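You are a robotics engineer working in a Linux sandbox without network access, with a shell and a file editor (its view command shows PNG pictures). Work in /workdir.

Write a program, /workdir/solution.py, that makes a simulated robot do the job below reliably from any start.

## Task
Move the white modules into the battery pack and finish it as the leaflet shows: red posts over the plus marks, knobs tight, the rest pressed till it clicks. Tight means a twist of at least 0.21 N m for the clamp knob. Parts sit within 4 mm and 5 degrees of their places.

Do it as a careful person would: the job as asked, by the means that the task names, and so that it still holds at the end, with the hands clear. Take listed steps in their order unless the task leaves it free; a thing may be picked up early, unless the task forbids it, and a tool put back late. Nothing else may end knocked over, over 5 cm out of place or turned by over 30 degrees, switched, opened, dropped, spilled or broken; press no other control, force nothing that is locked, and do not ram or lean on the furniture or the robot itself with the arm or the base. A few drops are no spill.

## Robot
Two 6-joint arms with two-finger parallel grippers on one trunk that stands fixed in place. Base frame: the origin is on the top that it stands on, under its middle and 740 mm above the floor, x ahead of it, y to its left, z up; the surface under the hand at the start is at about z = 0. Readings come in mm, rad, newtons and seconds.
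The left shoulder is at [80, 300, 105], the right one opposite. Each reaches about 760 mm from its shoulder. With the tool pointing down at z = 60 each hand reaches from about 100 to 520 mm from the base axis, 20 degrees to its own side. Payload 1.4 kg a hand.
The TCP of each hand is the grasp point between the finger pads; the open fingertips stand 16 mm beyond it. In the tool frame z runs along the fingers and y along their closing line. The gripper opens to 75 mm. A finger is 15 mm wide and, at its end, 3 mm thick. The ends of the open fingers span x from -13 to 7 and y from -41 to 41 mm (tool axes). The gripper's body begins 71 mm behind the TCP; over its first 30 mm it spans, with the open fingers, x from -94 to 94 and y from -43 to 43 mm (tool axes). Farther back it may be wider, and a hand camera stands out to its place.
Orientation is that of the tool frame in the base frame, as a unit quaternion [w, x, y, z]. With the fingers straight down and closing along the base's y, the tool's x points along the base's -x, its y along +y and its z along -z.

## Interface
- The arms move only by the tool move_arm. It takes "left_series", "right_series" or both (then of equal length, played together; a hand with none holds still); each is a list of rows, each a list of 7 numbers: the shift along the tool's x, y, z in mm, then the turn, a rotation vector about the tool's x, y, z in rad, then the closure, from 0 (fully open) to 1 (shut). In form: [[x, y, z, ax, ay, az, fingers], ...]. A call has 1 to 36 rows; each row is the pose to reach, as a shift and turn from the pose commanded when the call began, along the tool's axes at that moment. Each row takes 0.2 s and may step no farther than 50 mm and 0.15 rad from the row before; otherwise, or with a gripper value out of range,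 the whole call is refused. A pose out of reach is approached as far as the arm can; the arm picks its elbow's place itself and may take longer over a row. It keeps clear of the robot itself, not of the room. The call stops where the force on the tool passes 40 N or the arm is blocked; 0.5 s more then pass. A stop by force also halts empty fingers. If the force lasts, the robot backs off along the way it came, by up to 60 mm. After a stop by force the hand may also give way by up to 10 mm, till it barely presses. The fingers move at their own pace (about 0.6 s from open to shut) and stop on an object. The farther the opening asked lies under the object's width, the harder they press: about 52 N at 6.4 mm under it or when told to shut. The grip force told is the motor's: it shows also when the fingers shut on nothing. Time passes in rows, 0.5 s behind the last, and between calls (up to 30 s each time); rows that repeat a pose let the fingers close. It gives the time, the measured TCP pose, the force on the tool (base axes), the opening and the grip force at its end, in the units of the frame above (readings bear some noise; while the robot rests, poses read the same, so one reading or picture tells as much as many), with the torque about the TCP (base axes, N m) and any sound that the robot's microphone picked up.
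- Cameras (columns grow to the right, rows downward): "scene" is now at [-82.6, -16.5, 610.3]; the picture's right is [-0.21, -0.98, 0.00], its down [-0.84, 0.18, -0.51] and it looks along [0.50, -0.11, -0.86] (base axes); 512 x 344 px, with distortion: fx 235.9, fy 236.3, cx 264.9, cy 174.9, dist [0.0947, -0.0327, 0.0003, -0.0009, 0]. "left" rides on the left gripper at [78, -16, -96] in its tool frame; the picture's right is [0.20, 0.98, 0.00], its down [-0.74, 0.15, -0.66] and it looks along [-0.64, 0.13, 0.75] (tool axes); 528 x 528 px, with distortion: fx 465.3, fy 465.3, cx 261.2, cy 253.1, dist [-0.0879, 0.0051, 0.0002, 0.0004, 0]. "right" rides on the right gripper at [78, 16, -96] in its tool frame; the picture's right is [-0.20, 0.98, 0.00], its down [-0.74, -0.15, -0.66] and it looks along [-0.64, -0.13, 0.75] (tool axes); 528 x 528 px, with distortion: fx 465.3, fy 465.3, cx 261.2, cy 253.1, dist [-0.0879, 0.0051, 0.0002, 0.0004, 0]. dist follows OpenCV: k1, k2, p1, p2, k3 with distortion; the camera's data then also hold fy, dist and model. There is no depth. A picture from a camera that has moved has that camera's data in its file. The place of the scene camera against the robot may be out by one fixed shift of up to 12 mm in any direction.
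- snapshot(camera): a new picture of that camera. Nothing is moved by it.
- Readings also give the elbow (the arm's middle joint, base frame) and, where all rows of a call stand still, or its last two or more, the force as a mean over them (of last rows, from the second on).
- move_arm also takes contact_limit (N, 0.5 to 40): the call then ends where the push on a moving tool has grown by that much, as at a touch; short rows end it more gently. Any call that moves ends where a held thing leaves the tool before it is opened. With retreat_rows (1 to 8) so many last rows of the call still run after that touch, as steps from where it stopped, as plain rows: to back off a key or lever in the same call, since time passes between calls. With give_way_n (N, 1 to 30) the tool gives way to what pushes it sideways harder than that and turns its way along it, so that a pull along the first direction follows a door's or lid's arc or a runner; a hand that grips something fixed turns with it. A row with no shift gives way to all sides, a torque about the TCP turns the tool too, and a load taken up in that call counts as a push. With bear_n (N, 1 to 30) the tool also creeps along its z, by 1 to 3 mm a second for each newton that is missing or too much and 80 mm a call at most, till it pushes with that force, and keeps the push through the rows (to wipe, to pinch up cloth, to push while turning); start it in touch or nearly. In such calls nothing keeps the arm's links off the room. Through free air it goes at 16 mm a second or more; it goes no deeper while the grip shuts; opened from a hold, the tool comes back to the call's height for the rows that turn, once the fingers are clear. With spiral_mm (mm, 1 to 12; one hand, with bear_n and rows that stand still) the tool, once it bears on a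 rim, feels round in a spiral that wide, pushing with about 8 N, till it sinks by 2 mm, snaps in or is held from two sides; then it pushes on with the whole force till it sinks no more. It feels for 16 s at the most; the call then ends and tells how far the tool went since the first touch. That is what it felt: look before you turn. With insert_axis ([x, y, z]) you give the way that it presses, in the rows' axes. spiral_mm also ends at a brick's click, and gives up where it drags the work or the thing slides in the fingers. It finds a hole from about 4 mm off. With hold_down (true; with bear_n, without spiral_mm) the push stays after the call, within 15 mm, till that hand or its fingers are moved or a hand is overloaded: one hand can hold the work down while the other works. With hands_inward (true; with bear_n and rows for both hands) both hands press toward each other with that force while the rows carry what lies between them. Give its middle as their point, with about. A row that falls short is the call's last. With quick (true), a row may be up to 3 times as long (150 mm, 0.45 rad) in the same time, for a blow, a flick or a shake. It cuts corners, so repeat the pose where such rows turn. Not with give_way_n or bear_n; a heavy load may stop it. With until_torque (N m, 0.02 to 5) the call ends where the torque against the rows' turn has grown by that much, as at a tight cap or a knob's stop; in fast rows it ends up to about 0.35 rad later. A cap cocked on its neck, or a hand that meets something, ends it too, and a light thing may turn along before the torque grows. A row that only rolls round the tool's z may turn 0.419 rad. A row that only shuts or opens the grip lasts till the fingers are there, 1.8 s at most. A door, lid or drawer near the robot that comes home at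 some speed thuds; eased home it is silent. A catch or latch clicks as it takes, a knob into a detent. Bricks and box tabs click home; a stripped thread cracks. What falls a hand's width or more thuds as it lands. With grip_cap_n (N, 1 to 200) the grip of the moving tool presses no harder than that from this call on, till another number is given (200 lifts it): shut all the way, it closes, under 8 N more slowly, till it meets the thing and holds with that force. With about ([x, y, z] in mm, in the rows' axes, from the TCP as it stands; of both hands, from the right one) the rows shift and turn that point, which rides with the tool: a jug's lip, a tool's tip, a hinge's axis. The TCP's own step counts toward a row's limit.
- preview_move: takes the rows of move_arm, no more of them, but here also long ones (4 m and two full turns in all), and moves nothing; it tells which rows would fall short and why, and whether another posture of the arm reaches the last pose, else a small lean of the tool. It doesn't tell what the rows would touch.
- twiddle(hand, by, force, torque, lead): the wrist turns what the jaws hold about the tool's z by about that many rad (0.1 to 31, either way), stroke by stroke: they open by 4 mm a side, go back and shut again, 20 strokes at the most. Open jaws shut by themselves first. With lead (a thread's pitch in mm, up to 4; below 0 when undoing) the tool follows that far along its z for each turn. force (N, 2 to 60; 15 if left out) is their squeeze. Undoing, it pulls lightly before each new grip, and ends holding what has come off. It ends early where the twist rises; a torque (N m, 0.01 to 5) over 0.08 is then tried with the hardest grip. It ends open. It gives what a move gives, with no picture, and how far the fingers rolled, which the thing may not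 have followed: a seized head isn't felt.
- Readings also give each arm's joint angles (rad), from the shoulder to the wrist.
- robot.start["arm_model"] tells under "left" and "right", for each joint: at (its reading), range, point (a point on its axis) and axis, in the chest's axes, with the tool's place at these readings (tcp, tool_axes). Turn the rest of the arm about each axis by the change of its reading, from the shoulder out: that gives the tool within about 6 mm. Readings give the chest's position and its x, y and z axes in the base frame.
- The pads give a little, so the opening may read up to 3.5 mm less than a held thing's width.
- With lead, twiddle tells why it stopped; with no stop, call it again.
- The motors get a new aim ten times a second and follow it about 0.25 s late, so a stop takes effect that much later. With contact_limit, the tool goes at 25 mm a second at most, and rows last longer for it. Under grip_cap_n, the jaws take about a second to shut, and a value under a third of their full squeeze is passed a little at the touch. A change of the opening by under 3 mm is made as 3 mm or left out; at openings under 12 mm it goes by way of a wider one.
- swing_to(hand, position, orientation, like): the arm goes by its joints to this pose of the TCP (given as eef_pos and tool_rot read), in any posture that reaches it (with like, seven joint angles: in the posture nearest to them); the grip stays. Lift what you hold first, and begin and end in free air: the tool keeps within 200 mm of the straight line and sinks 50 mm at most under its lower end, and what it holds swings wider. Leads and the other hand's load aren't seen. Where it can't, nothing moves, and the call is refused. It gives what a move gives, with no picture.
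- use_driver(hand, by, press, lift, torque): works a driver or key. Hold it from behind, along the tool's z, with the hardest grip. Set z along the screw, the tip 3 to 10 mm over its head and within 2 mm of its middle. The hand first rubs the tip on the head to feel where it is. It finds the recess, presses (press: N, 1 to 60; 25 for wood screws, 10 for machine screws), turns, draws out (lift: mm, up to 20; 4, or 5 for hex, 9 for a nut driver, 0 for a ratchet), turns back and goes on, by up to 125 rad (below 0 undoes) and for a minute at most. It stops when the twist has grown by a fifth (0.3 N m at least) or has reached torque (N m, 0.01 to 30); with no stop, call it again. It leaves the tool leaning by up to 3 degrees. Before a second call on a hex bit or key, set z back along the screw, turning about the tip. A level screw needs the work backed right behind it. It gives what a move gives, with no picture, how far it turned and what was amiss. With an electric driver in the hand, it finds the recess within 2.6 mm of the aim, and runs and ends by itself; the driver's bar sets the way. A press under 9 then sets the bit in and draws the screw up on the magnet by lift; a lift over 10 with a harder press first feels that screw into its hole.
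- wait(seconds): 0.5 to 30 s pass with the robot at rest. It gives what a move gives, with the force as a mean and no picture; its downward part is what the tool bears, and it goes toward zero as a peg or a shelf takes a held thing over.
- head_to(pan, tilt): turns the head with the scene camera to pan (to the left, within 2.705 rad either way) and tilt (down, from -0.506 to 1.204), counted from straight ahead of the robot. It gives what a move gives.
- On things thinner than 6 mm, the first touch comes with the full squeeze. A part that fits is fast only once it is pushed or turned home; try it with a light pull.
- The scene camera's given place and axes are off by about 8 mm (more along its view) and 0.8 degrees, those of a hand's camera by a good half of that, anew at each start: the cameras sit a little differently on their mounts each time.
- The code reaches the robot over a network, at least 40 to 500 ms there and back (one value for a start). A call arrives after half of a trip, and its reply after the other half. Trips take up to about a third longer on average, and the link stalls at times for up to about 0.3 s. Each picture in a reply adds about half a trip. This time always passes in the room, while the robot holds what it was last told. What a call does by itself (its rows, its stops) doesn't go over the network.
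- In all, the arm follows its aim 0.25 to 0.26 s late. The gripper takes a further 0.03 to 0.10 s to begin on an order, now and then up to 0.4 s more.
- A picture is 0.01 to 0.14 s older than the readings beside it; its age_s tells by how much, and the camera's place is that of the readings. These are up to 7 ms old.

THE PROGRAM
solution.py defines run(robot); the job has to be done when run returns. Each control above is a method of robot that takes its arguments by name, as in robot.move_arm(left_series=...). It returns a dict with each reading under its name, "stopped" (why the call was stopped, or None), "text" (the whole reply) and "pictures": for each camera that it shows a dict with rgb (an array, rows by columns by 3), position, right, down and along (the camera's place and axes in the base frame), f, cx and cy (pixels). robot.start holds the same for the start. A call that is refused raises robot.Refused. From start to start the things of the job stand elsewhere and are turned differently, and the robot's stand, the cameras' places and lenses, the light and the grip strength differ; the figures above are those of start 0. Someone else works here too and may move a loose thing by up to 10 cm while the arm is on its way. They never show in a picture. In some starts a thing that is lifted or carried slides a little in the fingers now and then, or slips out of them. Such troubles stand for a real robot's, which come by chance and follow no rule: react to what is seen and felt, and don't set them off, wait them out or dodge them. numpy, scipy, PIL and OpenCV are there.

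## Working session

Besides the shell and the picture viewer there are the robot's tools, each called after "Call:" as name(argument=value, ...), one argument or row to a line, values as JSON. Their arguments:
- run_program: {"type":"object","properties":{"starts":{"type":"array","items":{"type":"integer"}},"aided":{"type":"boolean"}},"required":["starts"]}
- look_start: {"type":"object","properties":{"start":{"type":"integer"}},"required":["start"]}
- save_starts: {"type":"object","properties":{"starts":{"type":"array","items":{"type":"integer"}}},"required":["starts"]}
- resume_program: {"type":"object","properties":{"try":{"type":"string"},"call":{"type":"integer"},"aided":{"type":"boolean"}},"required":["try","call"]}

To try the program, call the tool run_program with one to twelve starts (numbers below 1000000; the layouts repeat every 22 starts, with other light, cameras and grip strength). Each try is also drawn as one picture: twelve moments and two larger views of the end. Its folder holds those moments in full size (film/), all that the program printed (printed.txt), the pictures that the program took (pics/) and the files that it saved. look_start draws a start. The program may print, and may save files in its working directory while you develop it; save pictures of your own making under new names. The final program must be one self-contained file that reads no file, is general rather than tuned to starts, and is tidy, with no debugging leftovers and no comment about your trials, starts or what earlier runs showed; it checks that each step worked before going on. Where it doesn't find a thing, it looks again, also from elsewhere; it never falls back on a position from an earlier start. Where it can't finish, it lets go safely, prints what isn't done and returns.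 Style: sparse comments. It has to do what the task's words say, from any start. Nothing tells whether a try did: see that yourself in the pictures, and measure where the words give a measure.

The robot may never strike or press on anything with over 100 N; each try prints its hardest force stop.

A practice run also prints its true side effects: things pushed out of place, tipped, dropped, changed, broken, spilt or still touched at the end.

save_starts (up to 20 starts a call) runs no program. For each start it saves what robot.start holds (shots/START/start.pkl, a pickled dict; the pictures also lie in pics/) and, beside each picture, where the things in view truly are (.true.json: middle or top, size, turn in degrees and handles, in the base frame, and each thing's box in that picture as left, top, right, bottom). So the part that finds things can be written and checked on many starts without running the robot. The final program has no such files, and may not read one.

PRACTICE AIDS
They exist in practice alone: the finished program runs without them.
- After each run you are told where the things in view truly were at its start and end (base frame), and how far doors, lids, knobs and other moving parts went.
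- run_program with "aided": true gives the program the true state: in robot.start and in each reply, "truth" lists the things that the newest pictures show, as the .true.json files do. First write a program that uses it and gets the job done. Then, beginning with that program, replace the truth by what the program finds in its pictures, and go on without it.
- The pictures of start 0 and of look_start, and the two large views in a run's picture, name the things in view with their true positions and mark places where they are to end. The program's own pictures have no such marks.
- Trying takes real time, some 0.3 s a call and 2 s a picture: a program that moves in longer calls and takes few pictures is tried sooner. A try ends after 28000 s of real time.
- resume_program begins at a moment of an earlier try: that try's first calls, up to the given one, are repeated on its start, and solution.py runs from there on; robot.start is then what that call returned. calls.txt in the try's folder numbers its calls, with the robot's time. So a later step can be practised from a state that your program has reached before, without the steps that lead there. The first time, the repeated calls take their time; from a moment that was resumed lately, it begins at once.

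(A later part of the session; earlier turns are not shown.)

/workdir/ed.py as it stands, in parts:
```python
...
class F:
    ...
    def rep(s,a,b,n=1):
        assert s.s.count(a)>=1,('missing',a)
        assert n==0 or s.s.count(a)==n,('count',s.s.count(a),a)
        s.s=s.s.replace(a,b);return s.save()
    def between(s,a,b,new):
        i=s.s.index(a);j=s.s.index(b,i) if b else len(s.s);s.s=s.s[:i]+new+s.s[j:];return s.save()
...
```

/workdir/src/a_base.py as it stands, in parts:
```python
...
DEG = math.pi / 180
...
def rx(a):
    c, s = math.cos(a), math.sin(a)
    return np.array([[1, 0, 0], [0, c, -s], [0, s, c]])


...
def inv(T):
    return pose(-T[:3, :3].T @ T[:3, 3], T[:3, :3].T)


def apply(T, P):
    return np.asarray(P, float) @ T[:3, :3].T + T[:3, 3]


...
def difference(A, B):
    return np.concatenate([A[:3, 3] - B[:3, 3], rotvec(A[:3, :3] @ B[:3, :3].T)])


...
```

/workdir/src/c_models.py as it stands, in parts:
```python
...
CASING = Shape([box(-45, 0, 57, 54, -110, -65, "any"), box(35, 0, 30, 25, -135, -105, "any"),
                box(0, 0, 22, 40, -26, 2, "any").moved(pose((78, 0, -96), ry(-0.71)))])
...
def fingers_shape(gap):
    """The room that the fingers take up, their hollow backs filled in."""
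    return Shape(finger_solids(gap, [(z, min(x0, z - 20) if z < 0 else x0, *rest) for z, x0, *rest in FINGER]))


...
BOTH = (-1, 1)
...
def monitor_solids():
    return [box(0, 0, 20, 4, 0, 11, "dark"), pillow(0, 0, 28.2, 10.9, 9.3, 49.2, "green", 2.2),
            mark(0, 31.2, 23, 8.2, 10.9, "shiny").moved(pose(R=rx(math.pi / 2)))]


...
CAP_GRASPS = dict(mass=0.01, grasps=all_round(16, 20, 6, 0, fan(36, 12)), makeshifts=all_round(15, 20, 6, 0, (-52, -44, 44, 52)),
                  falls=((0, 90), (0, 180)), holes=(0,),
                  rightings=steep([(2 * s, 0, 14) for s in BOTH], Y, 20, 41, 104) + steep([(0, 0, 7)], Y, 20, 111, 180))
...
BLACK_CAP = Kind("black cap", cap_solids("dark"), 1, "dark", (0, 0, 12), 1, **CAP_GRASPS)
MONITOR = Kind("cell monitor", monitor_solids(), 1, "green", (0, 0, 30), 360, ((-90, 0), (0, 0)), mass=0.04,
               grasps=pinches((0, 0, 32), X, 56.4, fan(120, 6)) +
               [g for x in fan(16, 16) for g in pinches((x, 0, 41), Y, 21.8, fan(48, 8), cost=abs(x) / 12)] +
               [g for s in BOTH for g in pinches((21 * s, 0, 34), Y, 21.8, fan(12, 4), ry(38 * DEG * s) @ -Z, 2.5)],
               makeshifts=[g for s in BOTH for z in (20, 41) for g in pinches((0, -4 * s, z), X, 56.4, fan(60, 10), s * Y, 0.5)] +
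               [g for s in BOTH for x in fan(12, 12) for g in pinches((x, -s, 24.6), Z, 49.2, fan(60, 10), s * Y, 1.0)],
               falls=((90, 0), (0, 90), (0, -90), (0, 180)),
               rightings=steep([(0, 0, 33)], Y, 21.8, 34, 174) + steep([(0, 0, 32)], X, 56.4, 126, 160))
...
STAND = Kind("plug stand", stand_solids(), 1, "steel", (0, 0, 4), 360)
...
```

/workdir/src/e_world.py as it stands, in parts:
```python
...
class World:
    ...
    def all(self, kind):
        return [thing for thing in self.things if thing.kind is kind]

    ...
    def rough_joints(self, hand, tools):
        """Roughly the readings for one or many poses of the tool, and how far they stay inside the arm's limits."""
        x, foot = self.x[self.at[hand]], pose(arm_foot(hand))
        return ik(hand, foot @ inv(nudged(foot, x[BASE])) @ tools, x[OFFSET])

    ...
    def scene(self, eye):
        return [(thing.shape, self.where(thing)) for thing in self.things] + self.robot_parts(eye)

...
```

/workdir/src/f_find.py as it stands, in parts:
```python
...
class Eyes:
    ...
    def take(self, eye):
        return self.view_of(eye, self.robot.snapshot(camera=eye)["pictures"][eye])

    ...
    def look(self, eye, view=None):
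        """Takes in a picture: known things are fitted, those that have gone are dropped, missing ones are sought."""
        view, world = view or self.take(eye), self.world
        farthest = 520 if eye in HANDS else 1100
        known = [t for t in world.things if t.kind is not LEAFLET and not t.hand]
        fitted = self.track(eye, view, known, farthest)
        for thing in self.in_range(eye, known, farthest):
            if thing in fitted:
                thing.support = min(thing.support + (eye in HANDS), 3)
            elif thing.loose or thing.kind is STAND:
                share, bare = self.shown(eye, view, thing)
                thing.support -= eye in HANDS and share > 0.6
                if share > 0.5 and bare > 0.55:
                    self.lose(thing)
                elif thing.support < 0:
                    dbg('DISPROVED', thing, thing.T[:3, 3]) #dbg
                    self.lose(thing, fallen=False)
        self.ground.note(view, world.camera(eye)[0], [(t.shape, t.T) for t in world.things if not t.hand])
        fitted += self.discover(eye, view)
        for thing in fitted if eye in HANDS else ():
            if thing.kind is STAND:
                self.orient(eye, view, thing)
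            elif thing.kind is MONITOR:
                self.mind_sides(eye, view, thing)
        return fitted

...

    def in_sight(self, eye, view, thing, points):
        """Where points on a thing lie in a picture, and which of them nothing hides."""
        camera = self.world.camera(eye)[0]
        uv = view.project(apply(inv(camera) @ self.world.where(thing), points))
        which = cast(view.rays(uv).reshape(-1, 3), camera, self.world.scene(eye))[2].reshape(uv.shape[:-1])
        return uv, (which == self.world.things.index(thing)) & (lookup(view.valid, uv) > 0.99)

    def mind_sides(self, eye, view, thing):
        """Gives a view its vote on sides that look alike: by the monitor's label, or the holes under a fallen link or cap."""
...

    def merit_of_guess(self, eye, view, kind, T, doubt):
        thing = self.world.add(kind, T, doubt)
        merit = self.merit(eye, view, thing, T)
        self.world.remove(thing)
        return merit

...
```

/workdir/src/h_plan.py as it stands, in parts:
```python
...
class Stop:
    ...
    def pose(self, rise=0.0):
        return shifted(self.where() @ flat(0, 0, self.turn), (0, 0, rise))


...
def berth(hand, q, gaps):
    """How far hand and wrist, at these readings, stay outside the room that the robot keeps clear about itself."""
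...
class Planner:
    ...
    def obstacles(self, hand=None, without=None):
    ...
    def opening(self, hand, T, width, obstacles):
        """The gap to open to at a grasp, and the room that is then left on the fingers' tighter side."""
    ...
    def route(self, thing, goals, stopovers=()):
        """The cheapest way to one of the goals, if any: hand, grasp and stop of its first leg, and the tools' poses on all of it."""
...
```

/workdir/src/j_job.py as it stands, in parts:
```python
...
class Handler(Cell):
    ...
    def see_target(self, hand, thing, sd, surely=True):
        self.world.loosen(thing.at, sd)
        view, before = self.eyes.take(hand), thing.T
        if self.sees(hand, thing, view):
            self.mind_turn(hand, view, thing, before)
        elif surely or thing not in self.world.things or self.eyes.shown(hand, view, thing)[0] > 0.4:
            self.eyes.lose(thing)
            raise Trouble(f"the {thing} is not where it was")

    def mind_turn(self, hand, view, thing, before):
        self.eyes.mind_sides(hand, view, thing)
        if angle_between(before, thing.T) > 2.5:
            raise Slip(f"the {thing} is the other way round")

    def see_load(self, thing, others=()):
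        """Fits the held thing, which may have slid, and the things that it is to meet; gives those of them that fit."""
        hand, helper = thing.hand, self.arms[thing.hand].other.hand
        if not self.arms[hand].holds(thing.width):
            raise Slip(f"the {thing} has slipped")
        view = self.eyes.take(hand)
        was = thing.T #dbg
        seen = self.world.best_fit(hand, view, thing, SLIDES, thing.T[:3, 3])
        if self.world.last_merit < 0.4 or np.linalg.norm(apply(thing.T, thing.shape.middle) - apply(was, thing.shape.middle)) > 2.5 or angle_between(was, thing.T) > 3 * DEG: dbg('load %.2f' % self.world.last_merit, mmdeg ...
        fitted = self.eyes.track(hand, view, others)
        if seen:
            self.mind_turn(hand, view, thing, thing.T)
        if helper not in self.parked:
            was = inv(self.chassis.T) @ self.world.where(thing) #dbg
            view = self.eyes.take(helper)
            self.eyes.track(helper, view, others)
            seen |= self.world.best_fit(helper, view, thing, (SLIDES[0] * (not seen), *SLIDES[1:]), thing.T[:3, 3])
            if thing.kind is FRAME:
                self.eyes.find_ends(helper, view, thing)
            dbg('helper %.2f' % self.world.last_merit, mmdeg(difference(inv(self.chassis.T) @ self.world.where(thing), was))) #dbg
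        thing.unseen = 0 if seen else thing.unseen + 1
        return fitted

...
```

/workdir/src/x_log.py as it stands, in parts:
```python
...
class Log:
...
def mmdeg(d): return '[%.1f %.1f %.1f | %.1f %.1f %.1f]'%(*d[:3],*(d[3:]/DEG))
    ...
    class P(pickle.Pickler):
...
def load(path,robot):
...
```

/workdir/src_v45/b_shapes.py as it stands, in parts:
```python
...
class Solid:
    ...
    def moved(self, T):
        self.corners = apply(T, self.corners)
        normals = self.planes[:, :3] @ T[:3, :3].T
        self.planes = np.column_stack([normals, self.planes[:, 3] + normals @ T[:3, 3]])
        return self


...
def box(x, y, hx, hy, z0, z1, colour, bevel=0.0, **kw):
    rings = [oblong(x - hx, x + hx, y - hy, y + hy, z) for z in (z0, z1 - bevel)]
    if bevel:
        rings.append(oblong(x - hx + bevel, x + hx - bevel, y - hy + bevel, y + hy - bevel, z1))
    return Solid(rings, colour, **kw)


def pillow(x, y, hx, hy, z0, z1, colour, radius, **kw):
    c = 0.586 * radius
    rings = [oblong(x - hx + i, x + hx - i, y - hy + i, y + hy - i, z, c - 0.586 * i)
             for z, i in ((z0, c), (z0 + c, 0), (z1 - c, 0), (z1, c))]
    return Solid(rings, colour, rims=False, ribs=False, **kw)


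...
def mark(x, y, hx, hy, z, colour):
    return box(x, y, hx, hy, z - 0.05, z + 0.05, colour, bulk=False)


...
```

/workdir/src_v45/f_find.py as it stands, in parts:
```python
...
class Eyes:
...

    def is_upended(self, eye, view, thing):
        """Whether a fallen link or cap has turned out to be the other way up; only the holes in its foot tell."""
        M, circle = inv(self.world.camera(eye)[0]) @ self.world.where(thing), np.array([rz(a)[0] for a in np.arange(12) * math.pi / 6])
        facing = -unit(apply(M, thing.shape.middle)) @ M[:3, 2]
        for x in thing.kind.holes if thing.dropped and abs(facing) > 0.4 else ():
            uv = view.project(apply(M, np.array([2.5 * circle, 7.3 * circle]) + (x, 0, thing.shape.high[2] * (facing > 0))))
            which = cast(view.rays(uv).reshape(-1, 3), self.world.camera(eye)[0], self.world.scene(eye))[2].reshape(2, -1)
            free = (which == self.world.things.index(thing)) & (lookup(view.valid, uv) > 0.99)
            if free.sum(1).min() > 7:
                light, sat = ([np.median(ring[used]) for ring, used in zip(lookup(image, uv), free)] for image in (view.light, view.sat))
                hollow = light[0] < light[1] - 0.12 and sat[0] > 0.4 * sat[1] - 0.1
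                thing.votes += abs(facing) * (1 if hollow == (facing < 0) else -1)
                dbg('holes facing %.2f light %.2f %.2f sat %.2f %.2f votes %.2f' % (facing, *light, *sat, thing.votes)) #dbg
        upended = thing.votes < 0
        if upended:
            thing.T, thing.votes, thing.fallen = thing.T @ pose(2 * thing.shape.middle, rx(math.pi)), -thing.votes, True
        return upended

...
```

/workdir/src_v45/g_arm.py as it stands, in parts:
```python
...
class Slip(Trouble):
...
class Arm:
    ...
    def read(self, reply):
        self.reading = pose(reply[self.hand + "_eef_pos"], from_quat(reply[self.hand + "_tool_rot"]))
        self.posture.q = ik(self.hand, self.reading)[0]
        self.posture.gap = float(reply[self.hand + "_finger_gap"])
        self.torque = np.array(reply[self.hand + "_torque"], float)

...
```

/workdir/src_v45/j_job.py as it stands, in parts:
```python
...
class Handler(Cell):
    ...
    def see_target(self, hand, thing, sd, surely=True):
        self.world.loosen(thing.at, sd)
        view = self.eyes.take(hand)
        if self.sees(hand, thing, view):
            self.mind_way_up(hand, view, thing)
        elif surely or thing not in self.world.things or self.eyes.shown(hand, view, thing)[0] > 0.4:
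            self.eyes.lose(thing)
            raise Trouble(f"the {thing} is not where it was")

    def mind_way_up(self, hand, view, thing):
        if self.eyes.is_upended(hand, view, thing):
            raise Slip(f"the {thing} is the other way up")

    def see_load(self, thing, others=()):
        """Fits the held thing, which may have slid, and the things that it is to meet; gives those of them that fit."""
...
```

View /workdir/v/m.png

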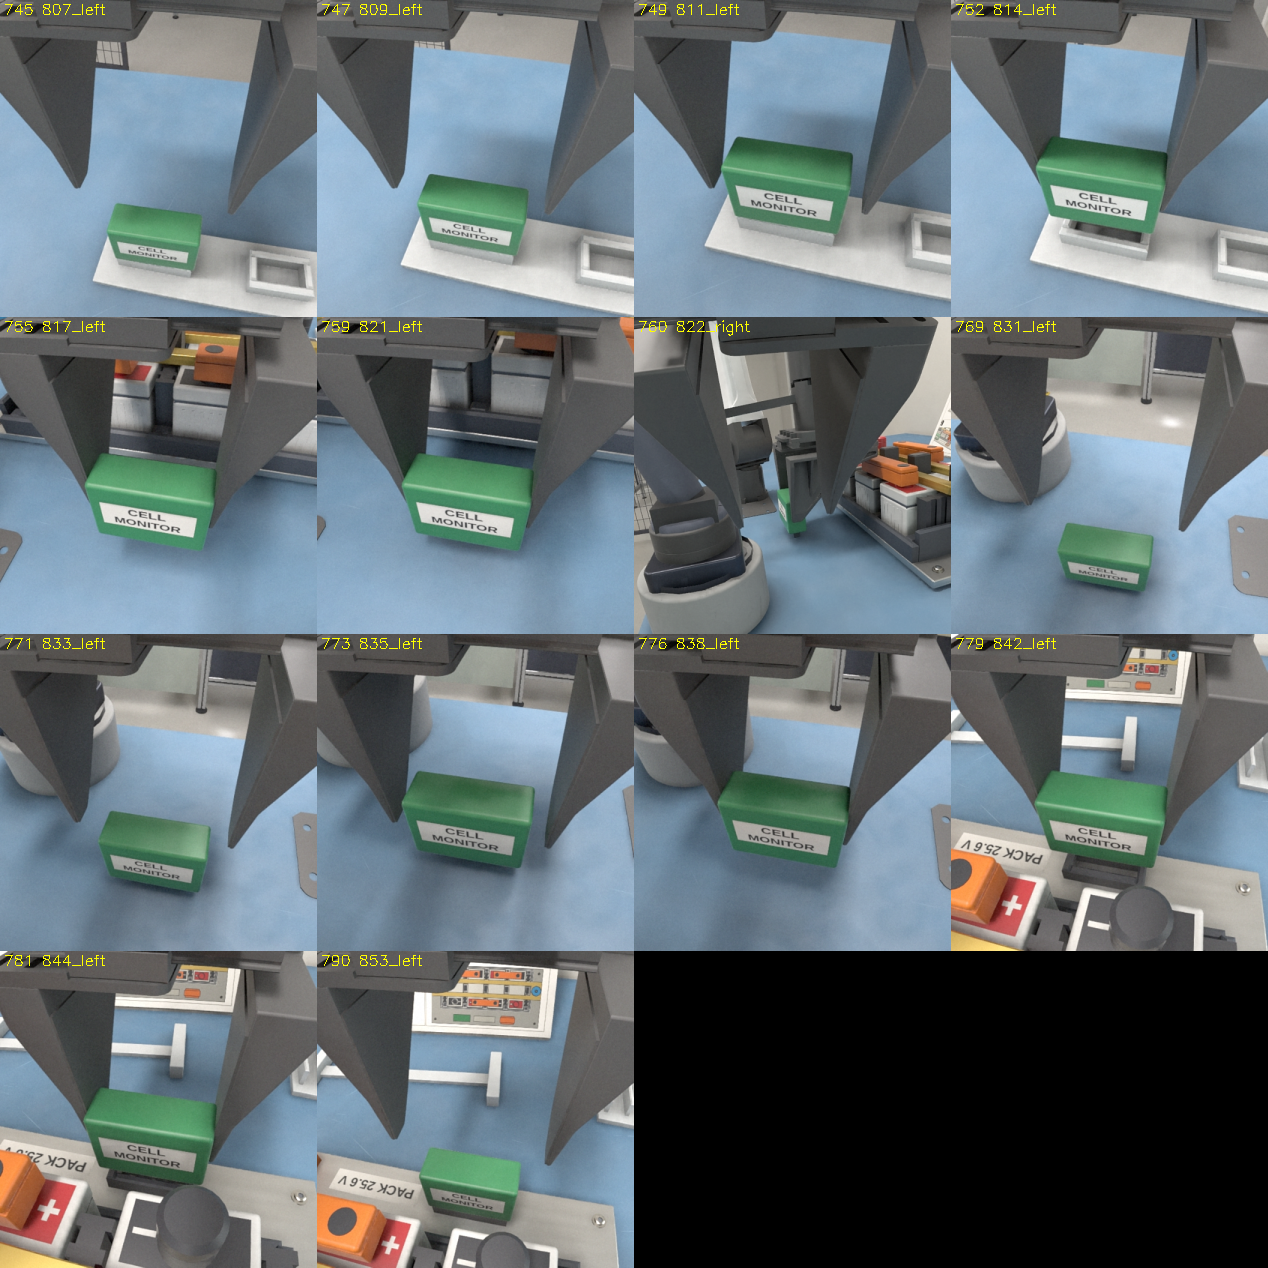

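```bash
cd /workdir; python - <<'E'
import cv2,numpy as np
d='runs/047_start117/pics/'
ims=[cv2.resize(cv2.imread(d+f)[::-1,::-1][200:440,100:400],None,fx=2,fy=2,interpolation=cv2.INTER_CUBIC) for f in ('821_left.png','838_left.png')]
a=cv2.imread('runs/045_start107/pics/802_left.png')[::-1,::-1][260:420,160:360]
b=cv2.imread(d+'807_left.png')[::-1,::-1][290:450,160:360]
cv2.imwrite('v/m.png',np.vstack([np.hstack(ims),np.hstack([cv2.resize(x,None,fx=3,fy=3,interpolation=cv2.INTER_CUBIC) for x in (a,b)])]))
E
ls shots | head -30; python - <<'E'
import json,glob
for f in sorted(glob.glob('/workdir/shots/*/pics/*scene.true.json'))[:22]:
    j=json.load(open(f));j=j if isinstance(j,list) else j.get('things',j)
    for t in j:
        if 'monitor' in json.dumps(t): print(f.split('/')[3],t)
E
```

```text
0
1
10
11
12
13
14
15
16
17
18
19
2
3
4
5
6
7
8
9
10 {'name': 'cell monitor', 'centre': [411.0, 420.0, 11.0], 'size': [56.0, 22.0, 50.0], 'yaw': 2.0, 'tilt': 90, 'foot_top_z': [0.0, 22.0], 'box': [133, 114, 151, 131]}
```

View /workdir/v/m.png

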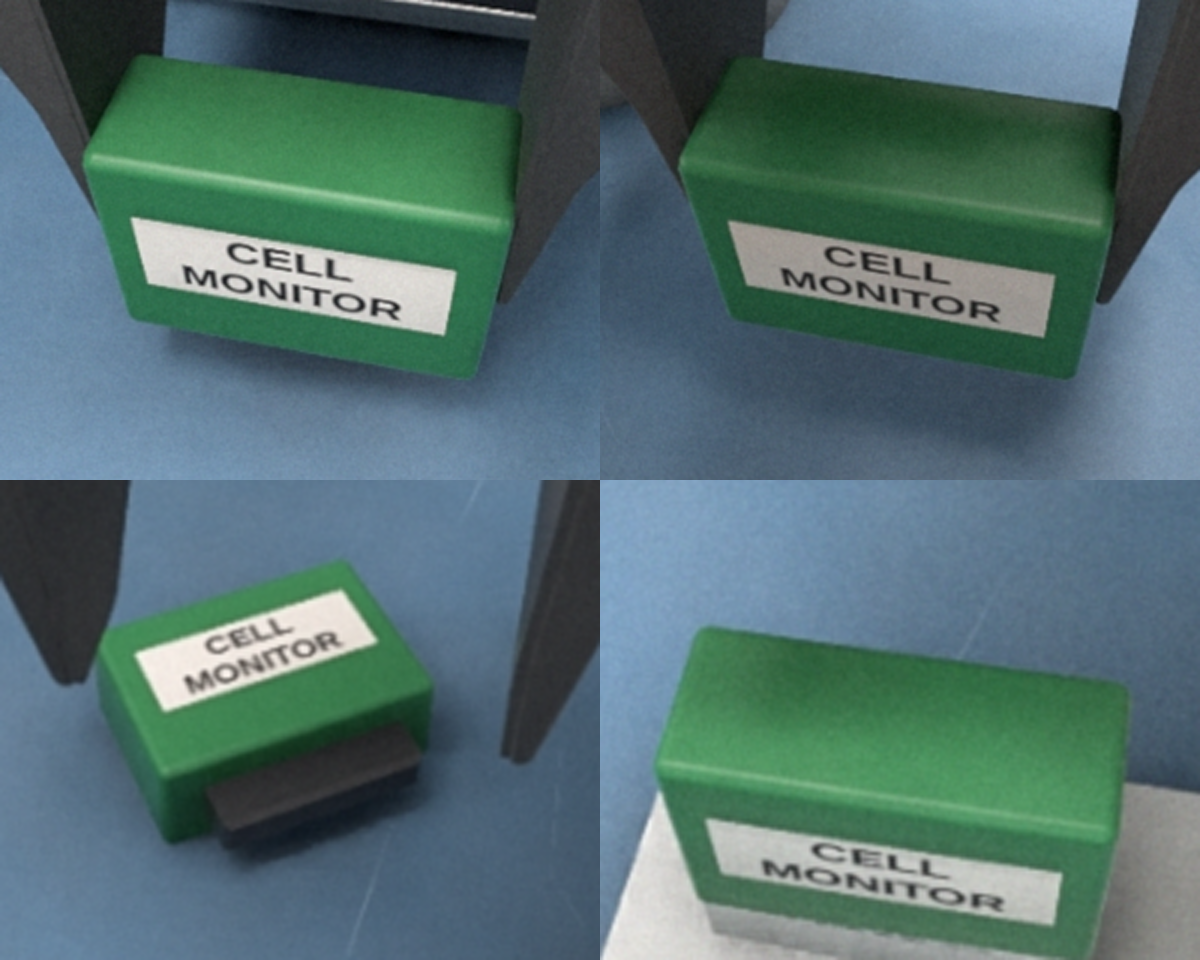

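```bash
cd /workdir; export OMP_NUM_THREADS=1 OPENBLAS_NUM_THREADS=1; python - <<'E'
from ed import F
old=open('src_v45/f_find.py').read()
a=old.index('    def is_upended(self');b=old.index('    def merit_of_guess')
f=F('f')
f.between('    def in_sight(self','    def merit_of_guess',old[a:b])
f.rep('''            elif thing.kind is MONITOR:
                self.mind_sides(eye, view, thing)
''','')
j=F('j')
j.rep('''        view, before = self.eyes.take(hand), thing.T
''','''        view = self.eyes.take(hand)
''')
j.rep("self.mind_turn(hand, view, thing, before)","self.mind_way_up(hand, view, thing)")
j.rep("self.mind_turn(hand, view, thing, thing.T)","self.mind_way_up(hand, view, thing)")
j.between('    def mind_turn','    def see_load','''    def mind_way_up(self, hand, view, thing):
        if self.eyes.is_upended(hand, view, thing):
            raise Slip(f"the {thing} is the other way up")

''')
c=F('c')
c.rep('''    return [box(0, 0, 20, 4, 0, 11, "dark"), pillow(0, 0, 28.2, 10.9, 9.3, 49.2, "green", 2.2),
            mark(0, 31.2, 23, 8.2, 10.9, "shiny").moved(pose(R=rx(math.pi / 2)))]''',
'''    return [box(0, 0, 20, 4, 0, 11, "dark"), pillow(0, 0, 28.2, 10.9, 9.3, 49.2, "green", 2.2)] + \\
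        [mark(0, s * 31.2, 23, 8.2, 10.9, "shiny").moved(pose(R=rx(s * math.pi / 2))) for s in BOTH]''')
c.rep('"green", (0, 0, 30), 360,','"green", (0, 0, 30), 180,')
c.rep("falls=((90, 0), (0, 90), (0, -90), (0, 180)),","falls=((0, 90), (0, 180)),")
E
./mk.sh; diff src/j_job.py src_v45/j_job.py; diff src/f_find.py src_v45/f_find.py; cat > t97.py <<'E'
import sys;B=sys.argv[1:];sys.argv=['x']
exec(open('rp.py').read())
for run,ck in zip(B[::2],B[1::2]):
    job=load('runs/%s/ck_%s.pkl'%(run,ck),None);P=job.planner;t=job.held;_,cost,tools=job.promise
    print(run,ck,t,cost)
    g=min(t.kind.grasps,key=lambda g:np.abs(difference(g.T,inv(t.T))*(1,1,1,50,50,50)).sum());print(' off',mmdeg(difference(t.T@g.T,np.eye(4))))
    for h,T in tools:
        for name,U in (('plan',T),('held',T@inv(g.T)@inv(t.T))):
            q,m=job.world.rough_joints(h,U);obs=P.obstacles(without=t)
            print('  ',name,h,U[:3,3],'lean %.1f'%(math.acos(-U[2,2])/DEG),'low casing %.1f fingers %.1f'%(apply(U,CASING.hull)[:,2].min()-3,apply(U,fingers_shape(40).hull)[:,2].min()),'margin %.3f'%m,'berth %.1f'%berth(h,q[None],g.width+10)[0],'room %.1f'%P.opening(h,U,g.width,obs)[1])
E
python t97.py 047_start129 716 047_start129 734 047_start116 777 047_start120 704
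```

```text
047_start129 716 cell monitor 15.02073272598828
 off [-1.2 -0.0 -0.7 | -0.3 2.6 -0.6]
   plan left [154.35 288.77  62.22] lean 15.9 low casing 93.6 fingers 45.2 margin 0.225 berth -8.5 room -15.3
   held left [154.3  290.15  61.8 ] lean 13.3 low casing 98.4 fingers 44.8 margin 0.228 berth -9.9 room -12.9
   plan right [ 124.03 -106.98   37.88] lean 54.0 low casing 4.2 fingers 23.6 margin 0.365 berth 29.1 room 5.2
   held right [ 124.06 -107.06   36.43] lean 56.6 low casing -4.3 fingers 22.5 margin 0.343 berth 26.5 room -3.3
   plan left [136.23 -90.6   50.61] lean 16.0 low casing 82.0 fingers 33.7 margin 0.420 berth 77.2 room 8.0
   held left [135.03 -91.28  50.19] lean 13.4 low casing 86.4 fingers 33.1 margin 0.416 berth 76.8 room 8.0
047_start129 734 cell monitor 16.227387072059408
 off [-0.4 -0.0 -0.1 | -0.8 -3.0 -0.6]
   plan left [198.7  -39.98  49.48] lean 32.0 low casing 47.6 fingers 32.9 margin 0.285 berth 50.1 room 8.0
   held left [199.12 -40.01  49.63] lean 35.0 low casing 40.4 fingers 32.9 margin 0.300 berth 45.8 room 8.0
   plan right [220.   -48.07  37.88] lean 54.0 low casing 4.2 fingers 23.6 margin 0.401 berth 87.5 room 5.2
   held right [219.97 -48.25  37.47] lean 51.0 low casing 11.6 fingers 22.7 margin 0.437 berth 85.0 room 8.0
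   plan left [152.39 328.78  61.03] lean 32.1 low casing 58.7 fingers 44.4 margin 0.191 berth -4.2 room -7.2
   held left [152.38 328.36  61.19] lean 35.1 low casing 51.6 fingers 44.3 margin 0.185 berth -3.1 room -6.1
047_start116 777 service plug 8.155897103735748
 off [-0.6 0.1 -0.5 | 0.4 -0.7 -0.3]
   plan left [388.44 592.41  63.29] lean 10.0 low casing 122.2 fingers 46.5 margin 0.311 berth 202.4 room 8.0
   held left [387.93 592.34  62.67] lean 9.3 low casing 121.6 fingers 45.8 margin 0.310 berth 201.5 room 8.0
   plan left [310.75 208.22  67.88] lean 10.1 low casing 126.7 fingers 51.1 margin 0.599 berth 150.8 room 2.7
   held left [310.65 208.72  67.26] lean 9.5 low casing 126.0 fingers 50.3 margin 0.603 berth 150.4 room 2.5
   plan left [390.26 580.09  58.15] lean 61.9 low casing 4.3 fingers 45.3 margin 0.653 berth 228.6 room 5.3
   held left [390.33 580.26  57.36] lean 61.3 low casing 4.9 fingers 44.2 margin 0.658 berth 229.2 room 5.9
047_start120 704 service plug 8.073076295930571
 off [-1.2 0.1 0.2 | 0.1 -0.9 -0.0]
   plan left [399.81 463.47  63.32] lean 10.0 low casing 122.2 fingers 46.5 margin 0.458 berth 157.6 room 8.0
   held left [398.61 463.38  63.31] lean 9.1 low casing 122.6 fingers 46.6 margin 0.439 berth 155.5 room 8.0
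   plan left [318.77 108.61  67.84] lean 10.1 low casing 126.7 fingers 51.0 margin 0.501 berth 145.5 room 2.8
   held left [318.34 109.72  67.83] lean 9.1 low casing 127.1 fingers 51.1 margin 0.487 berth 144.5 room 2.8
   plan left [401.85 451.19  58.18] lean 61.9 low casing 4.4 fingers 45.4 margin 0.429 berth 204.7 room 5.4
   held left [401.94 450.46  57.23] lean 61.0 low casing 5.7 fingers 44.2 margin 0.445 berth 204.7 room 6.7
```

```bash
cd /workdir; export OMP_NUM_THREADS=1 OPENBLAS_NUM_THREADS=1; cat > t98.py <<'E'
import sys;B=sys.argv[1:];sys.argv=['x']
exec(open('rp.py').read())
for run,ck in zip(B[::2],B[1::2]):
    job=load('runs/%s/ck_%s.pkl'%(run,ck),None);P=job.planner;t=job.held
    seats=[s for st in job.steps for s in st if s.kind is t.kind]
    old=cheapest;N=[]
    def cheapest(p,q,g):
        r=old(p,q,g);N.append((p.copy(),q.copy(),g,r));return r
    r=job.route(t,seats);cheapest=old
    print(run,r.cost,len(N),t.setbacks,[(round(n[3][0],1),n[3][1]) for n in N[:6]])
    for n in (N[1],N[-1]):
        p,q,g,_=n;k=p[0].argmin();print(q[1:6,k],p[1:6].min(1))
    print(job.world.all(STAND)[0].T[:3,3],P.failures)
E
python t98.py 047_start116 777 047_start120 704 | cut -c1-700
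```

```text
047_start116 12.023481469017014 64 0 [(10.3, [(0, np.int64(226), np.int64(2))]), (inf, [(0, np.int64(0), np.int64(1))]), (10.3, [(0, np.int64(226), np.int64(2))]), (11.4, [(0, np.int64(226), np.int64(8)), (np.int64(8), np.int64(217), np.int64(3)), (np.int64(3), np.int64(130), np.int64(2))]), (11.4, [(0, np.int64(226), np.int64(39)), (np.int64(39), np.int64(217), np.int64(3)), (np.int64(3), np.int64(130), np.int64(2))]), (11.4, [(0, np.int64(226), np.int64(63)), (np.int64(63), np.int64(217), np.int64(3)), (np.int64(3), np.int64(130), np.int64(2))])]
[inf inf] [0. 0.]
[inf inf inf inf inf] [0.   0.   0.11 0.11 0.  ]
[346.15 592.04   0.27] []
047_start120 11.624761226376092 88 0 [(10.0, [(0, np.int64(226), np.int64(2))]), (inf, [(0, np.int64(0), np.int64(1))]), (10.0, [(0, np.int64(226), np.int64(2))]), (11.2, [(0, np.int64(226), np.int64(15)), (np.int64(15), np.int64(204), np.int64(3)), (np.int64(3), np.int64(130), np.int64(2))]), (11.2, [(0, np.int64(226), np.int64(29)), (np.int64(29), np.int64(204), np.int64(3)), (np.int64(3), np.int64(130), np.int64(2))]), (11.2, [(0, np.int64(226), np.int64(34)), (np.int64(34), np.int64(204), np.int64(3)), (np.int64(3), np.int64(130), np.int64(2))])]
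[inf inf] [0.03 0.03]
[inf inf inf inf inf] [0.03 0.03 0.05 0.05 0.  ]
[357.53 462.38   0.28] []
```

```bash
cd /workdir && ls && cat cfg.json && cat mk.sh && wc -l src/*.py
```

```text
__pycache__
allq.npy
bound.pkl
bound2.pkl
bound3.pkl
cfg.json
colours.pkl
crop.py
dev.py
devw.py
e1.py
e2.py
ed.py
ends.py
exp1.py
exp2.py
exp3.py
exp4.py
exp5.py
final.py
fitgeo.py
fits
fitshow.py
kin.pkl
kin0.py
mk.sh
mkfinal.py
mkfits.py
mont.py
mounts.pkl
o1.txt
o2.txt
parts0.py
pics
plot.py
pv.py
rp.py
runs
s0.txt
s0_old.txt
s1.txt
s1_old.txt
session.pkl
shots
show.py
sim.py
sol_old.py
solution.py
src
src_v29
src_v33
src_v36
src_v37
src_v38
src_v39
src_v45
stack.py
start0
t1.py
t10.py
t11.py
t12.py
t13.py
t14.py
t15.py
t16.py
t17.py
t18.py
t2.py
t20.py
t21.py
t22.py
t23.py
t24.py
t25.py
t26.py
t27.py
t28.py
t29.py
t3.py
t30.py
t31.py
t32.py
t33.py
t34.py
t35.py
t36.py
t37.py
t38.py
t39.py
t4.py
t40.py
t41.py
t42.py
t43.py
t44.py
t45.py
t46.py
t47.py
t48.py
t49.py
t5.py
t50.py
t51.py
t52.py
t53.py
t54.py
t6.py
t60.py
t61.py
t62.py
t63.py
t64.py
t65.py
t66.py
t67.py
t68.py
t69.py
t7.py
t70.py
t71.py
t72.py
t73.py
t74.py
t75.py
t76.py
t77.py
t78.py
t79.py
t8.py
t80.py
t81.py
t82.py
t83.py
t84.py
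t85.py
t86.py
t87.py
t88.py
t89.py
t9.py
t90.py
t91.py
t92.py
t93.py
t94.py
t95.py
t96.py
t97.py
t98.py
v
x_explore_old.py
{}
#!/bin/sh
cat /workdir/src/[a-w]_*.py /workdir/src/x_log.py /workdir/src/x_run.py > /workdir/solution.py && python -m py_compile /workdir/solution.py
   221 src/a_base.py
   185 src/b_shapes.py
   250 src/c_models.py
   192 src/d_view.py
   290 src/e_world.py
   458 src/f_find.py
   210 src/g_arm.py
   355 src/h_plan.py
   131 src/i_cell.py
   251 src/j_job.py
   329 src/k_work.py
    87 src/x_log.py
    20 src/x_run.py
     9 src/z_final.py
  2988 total
```

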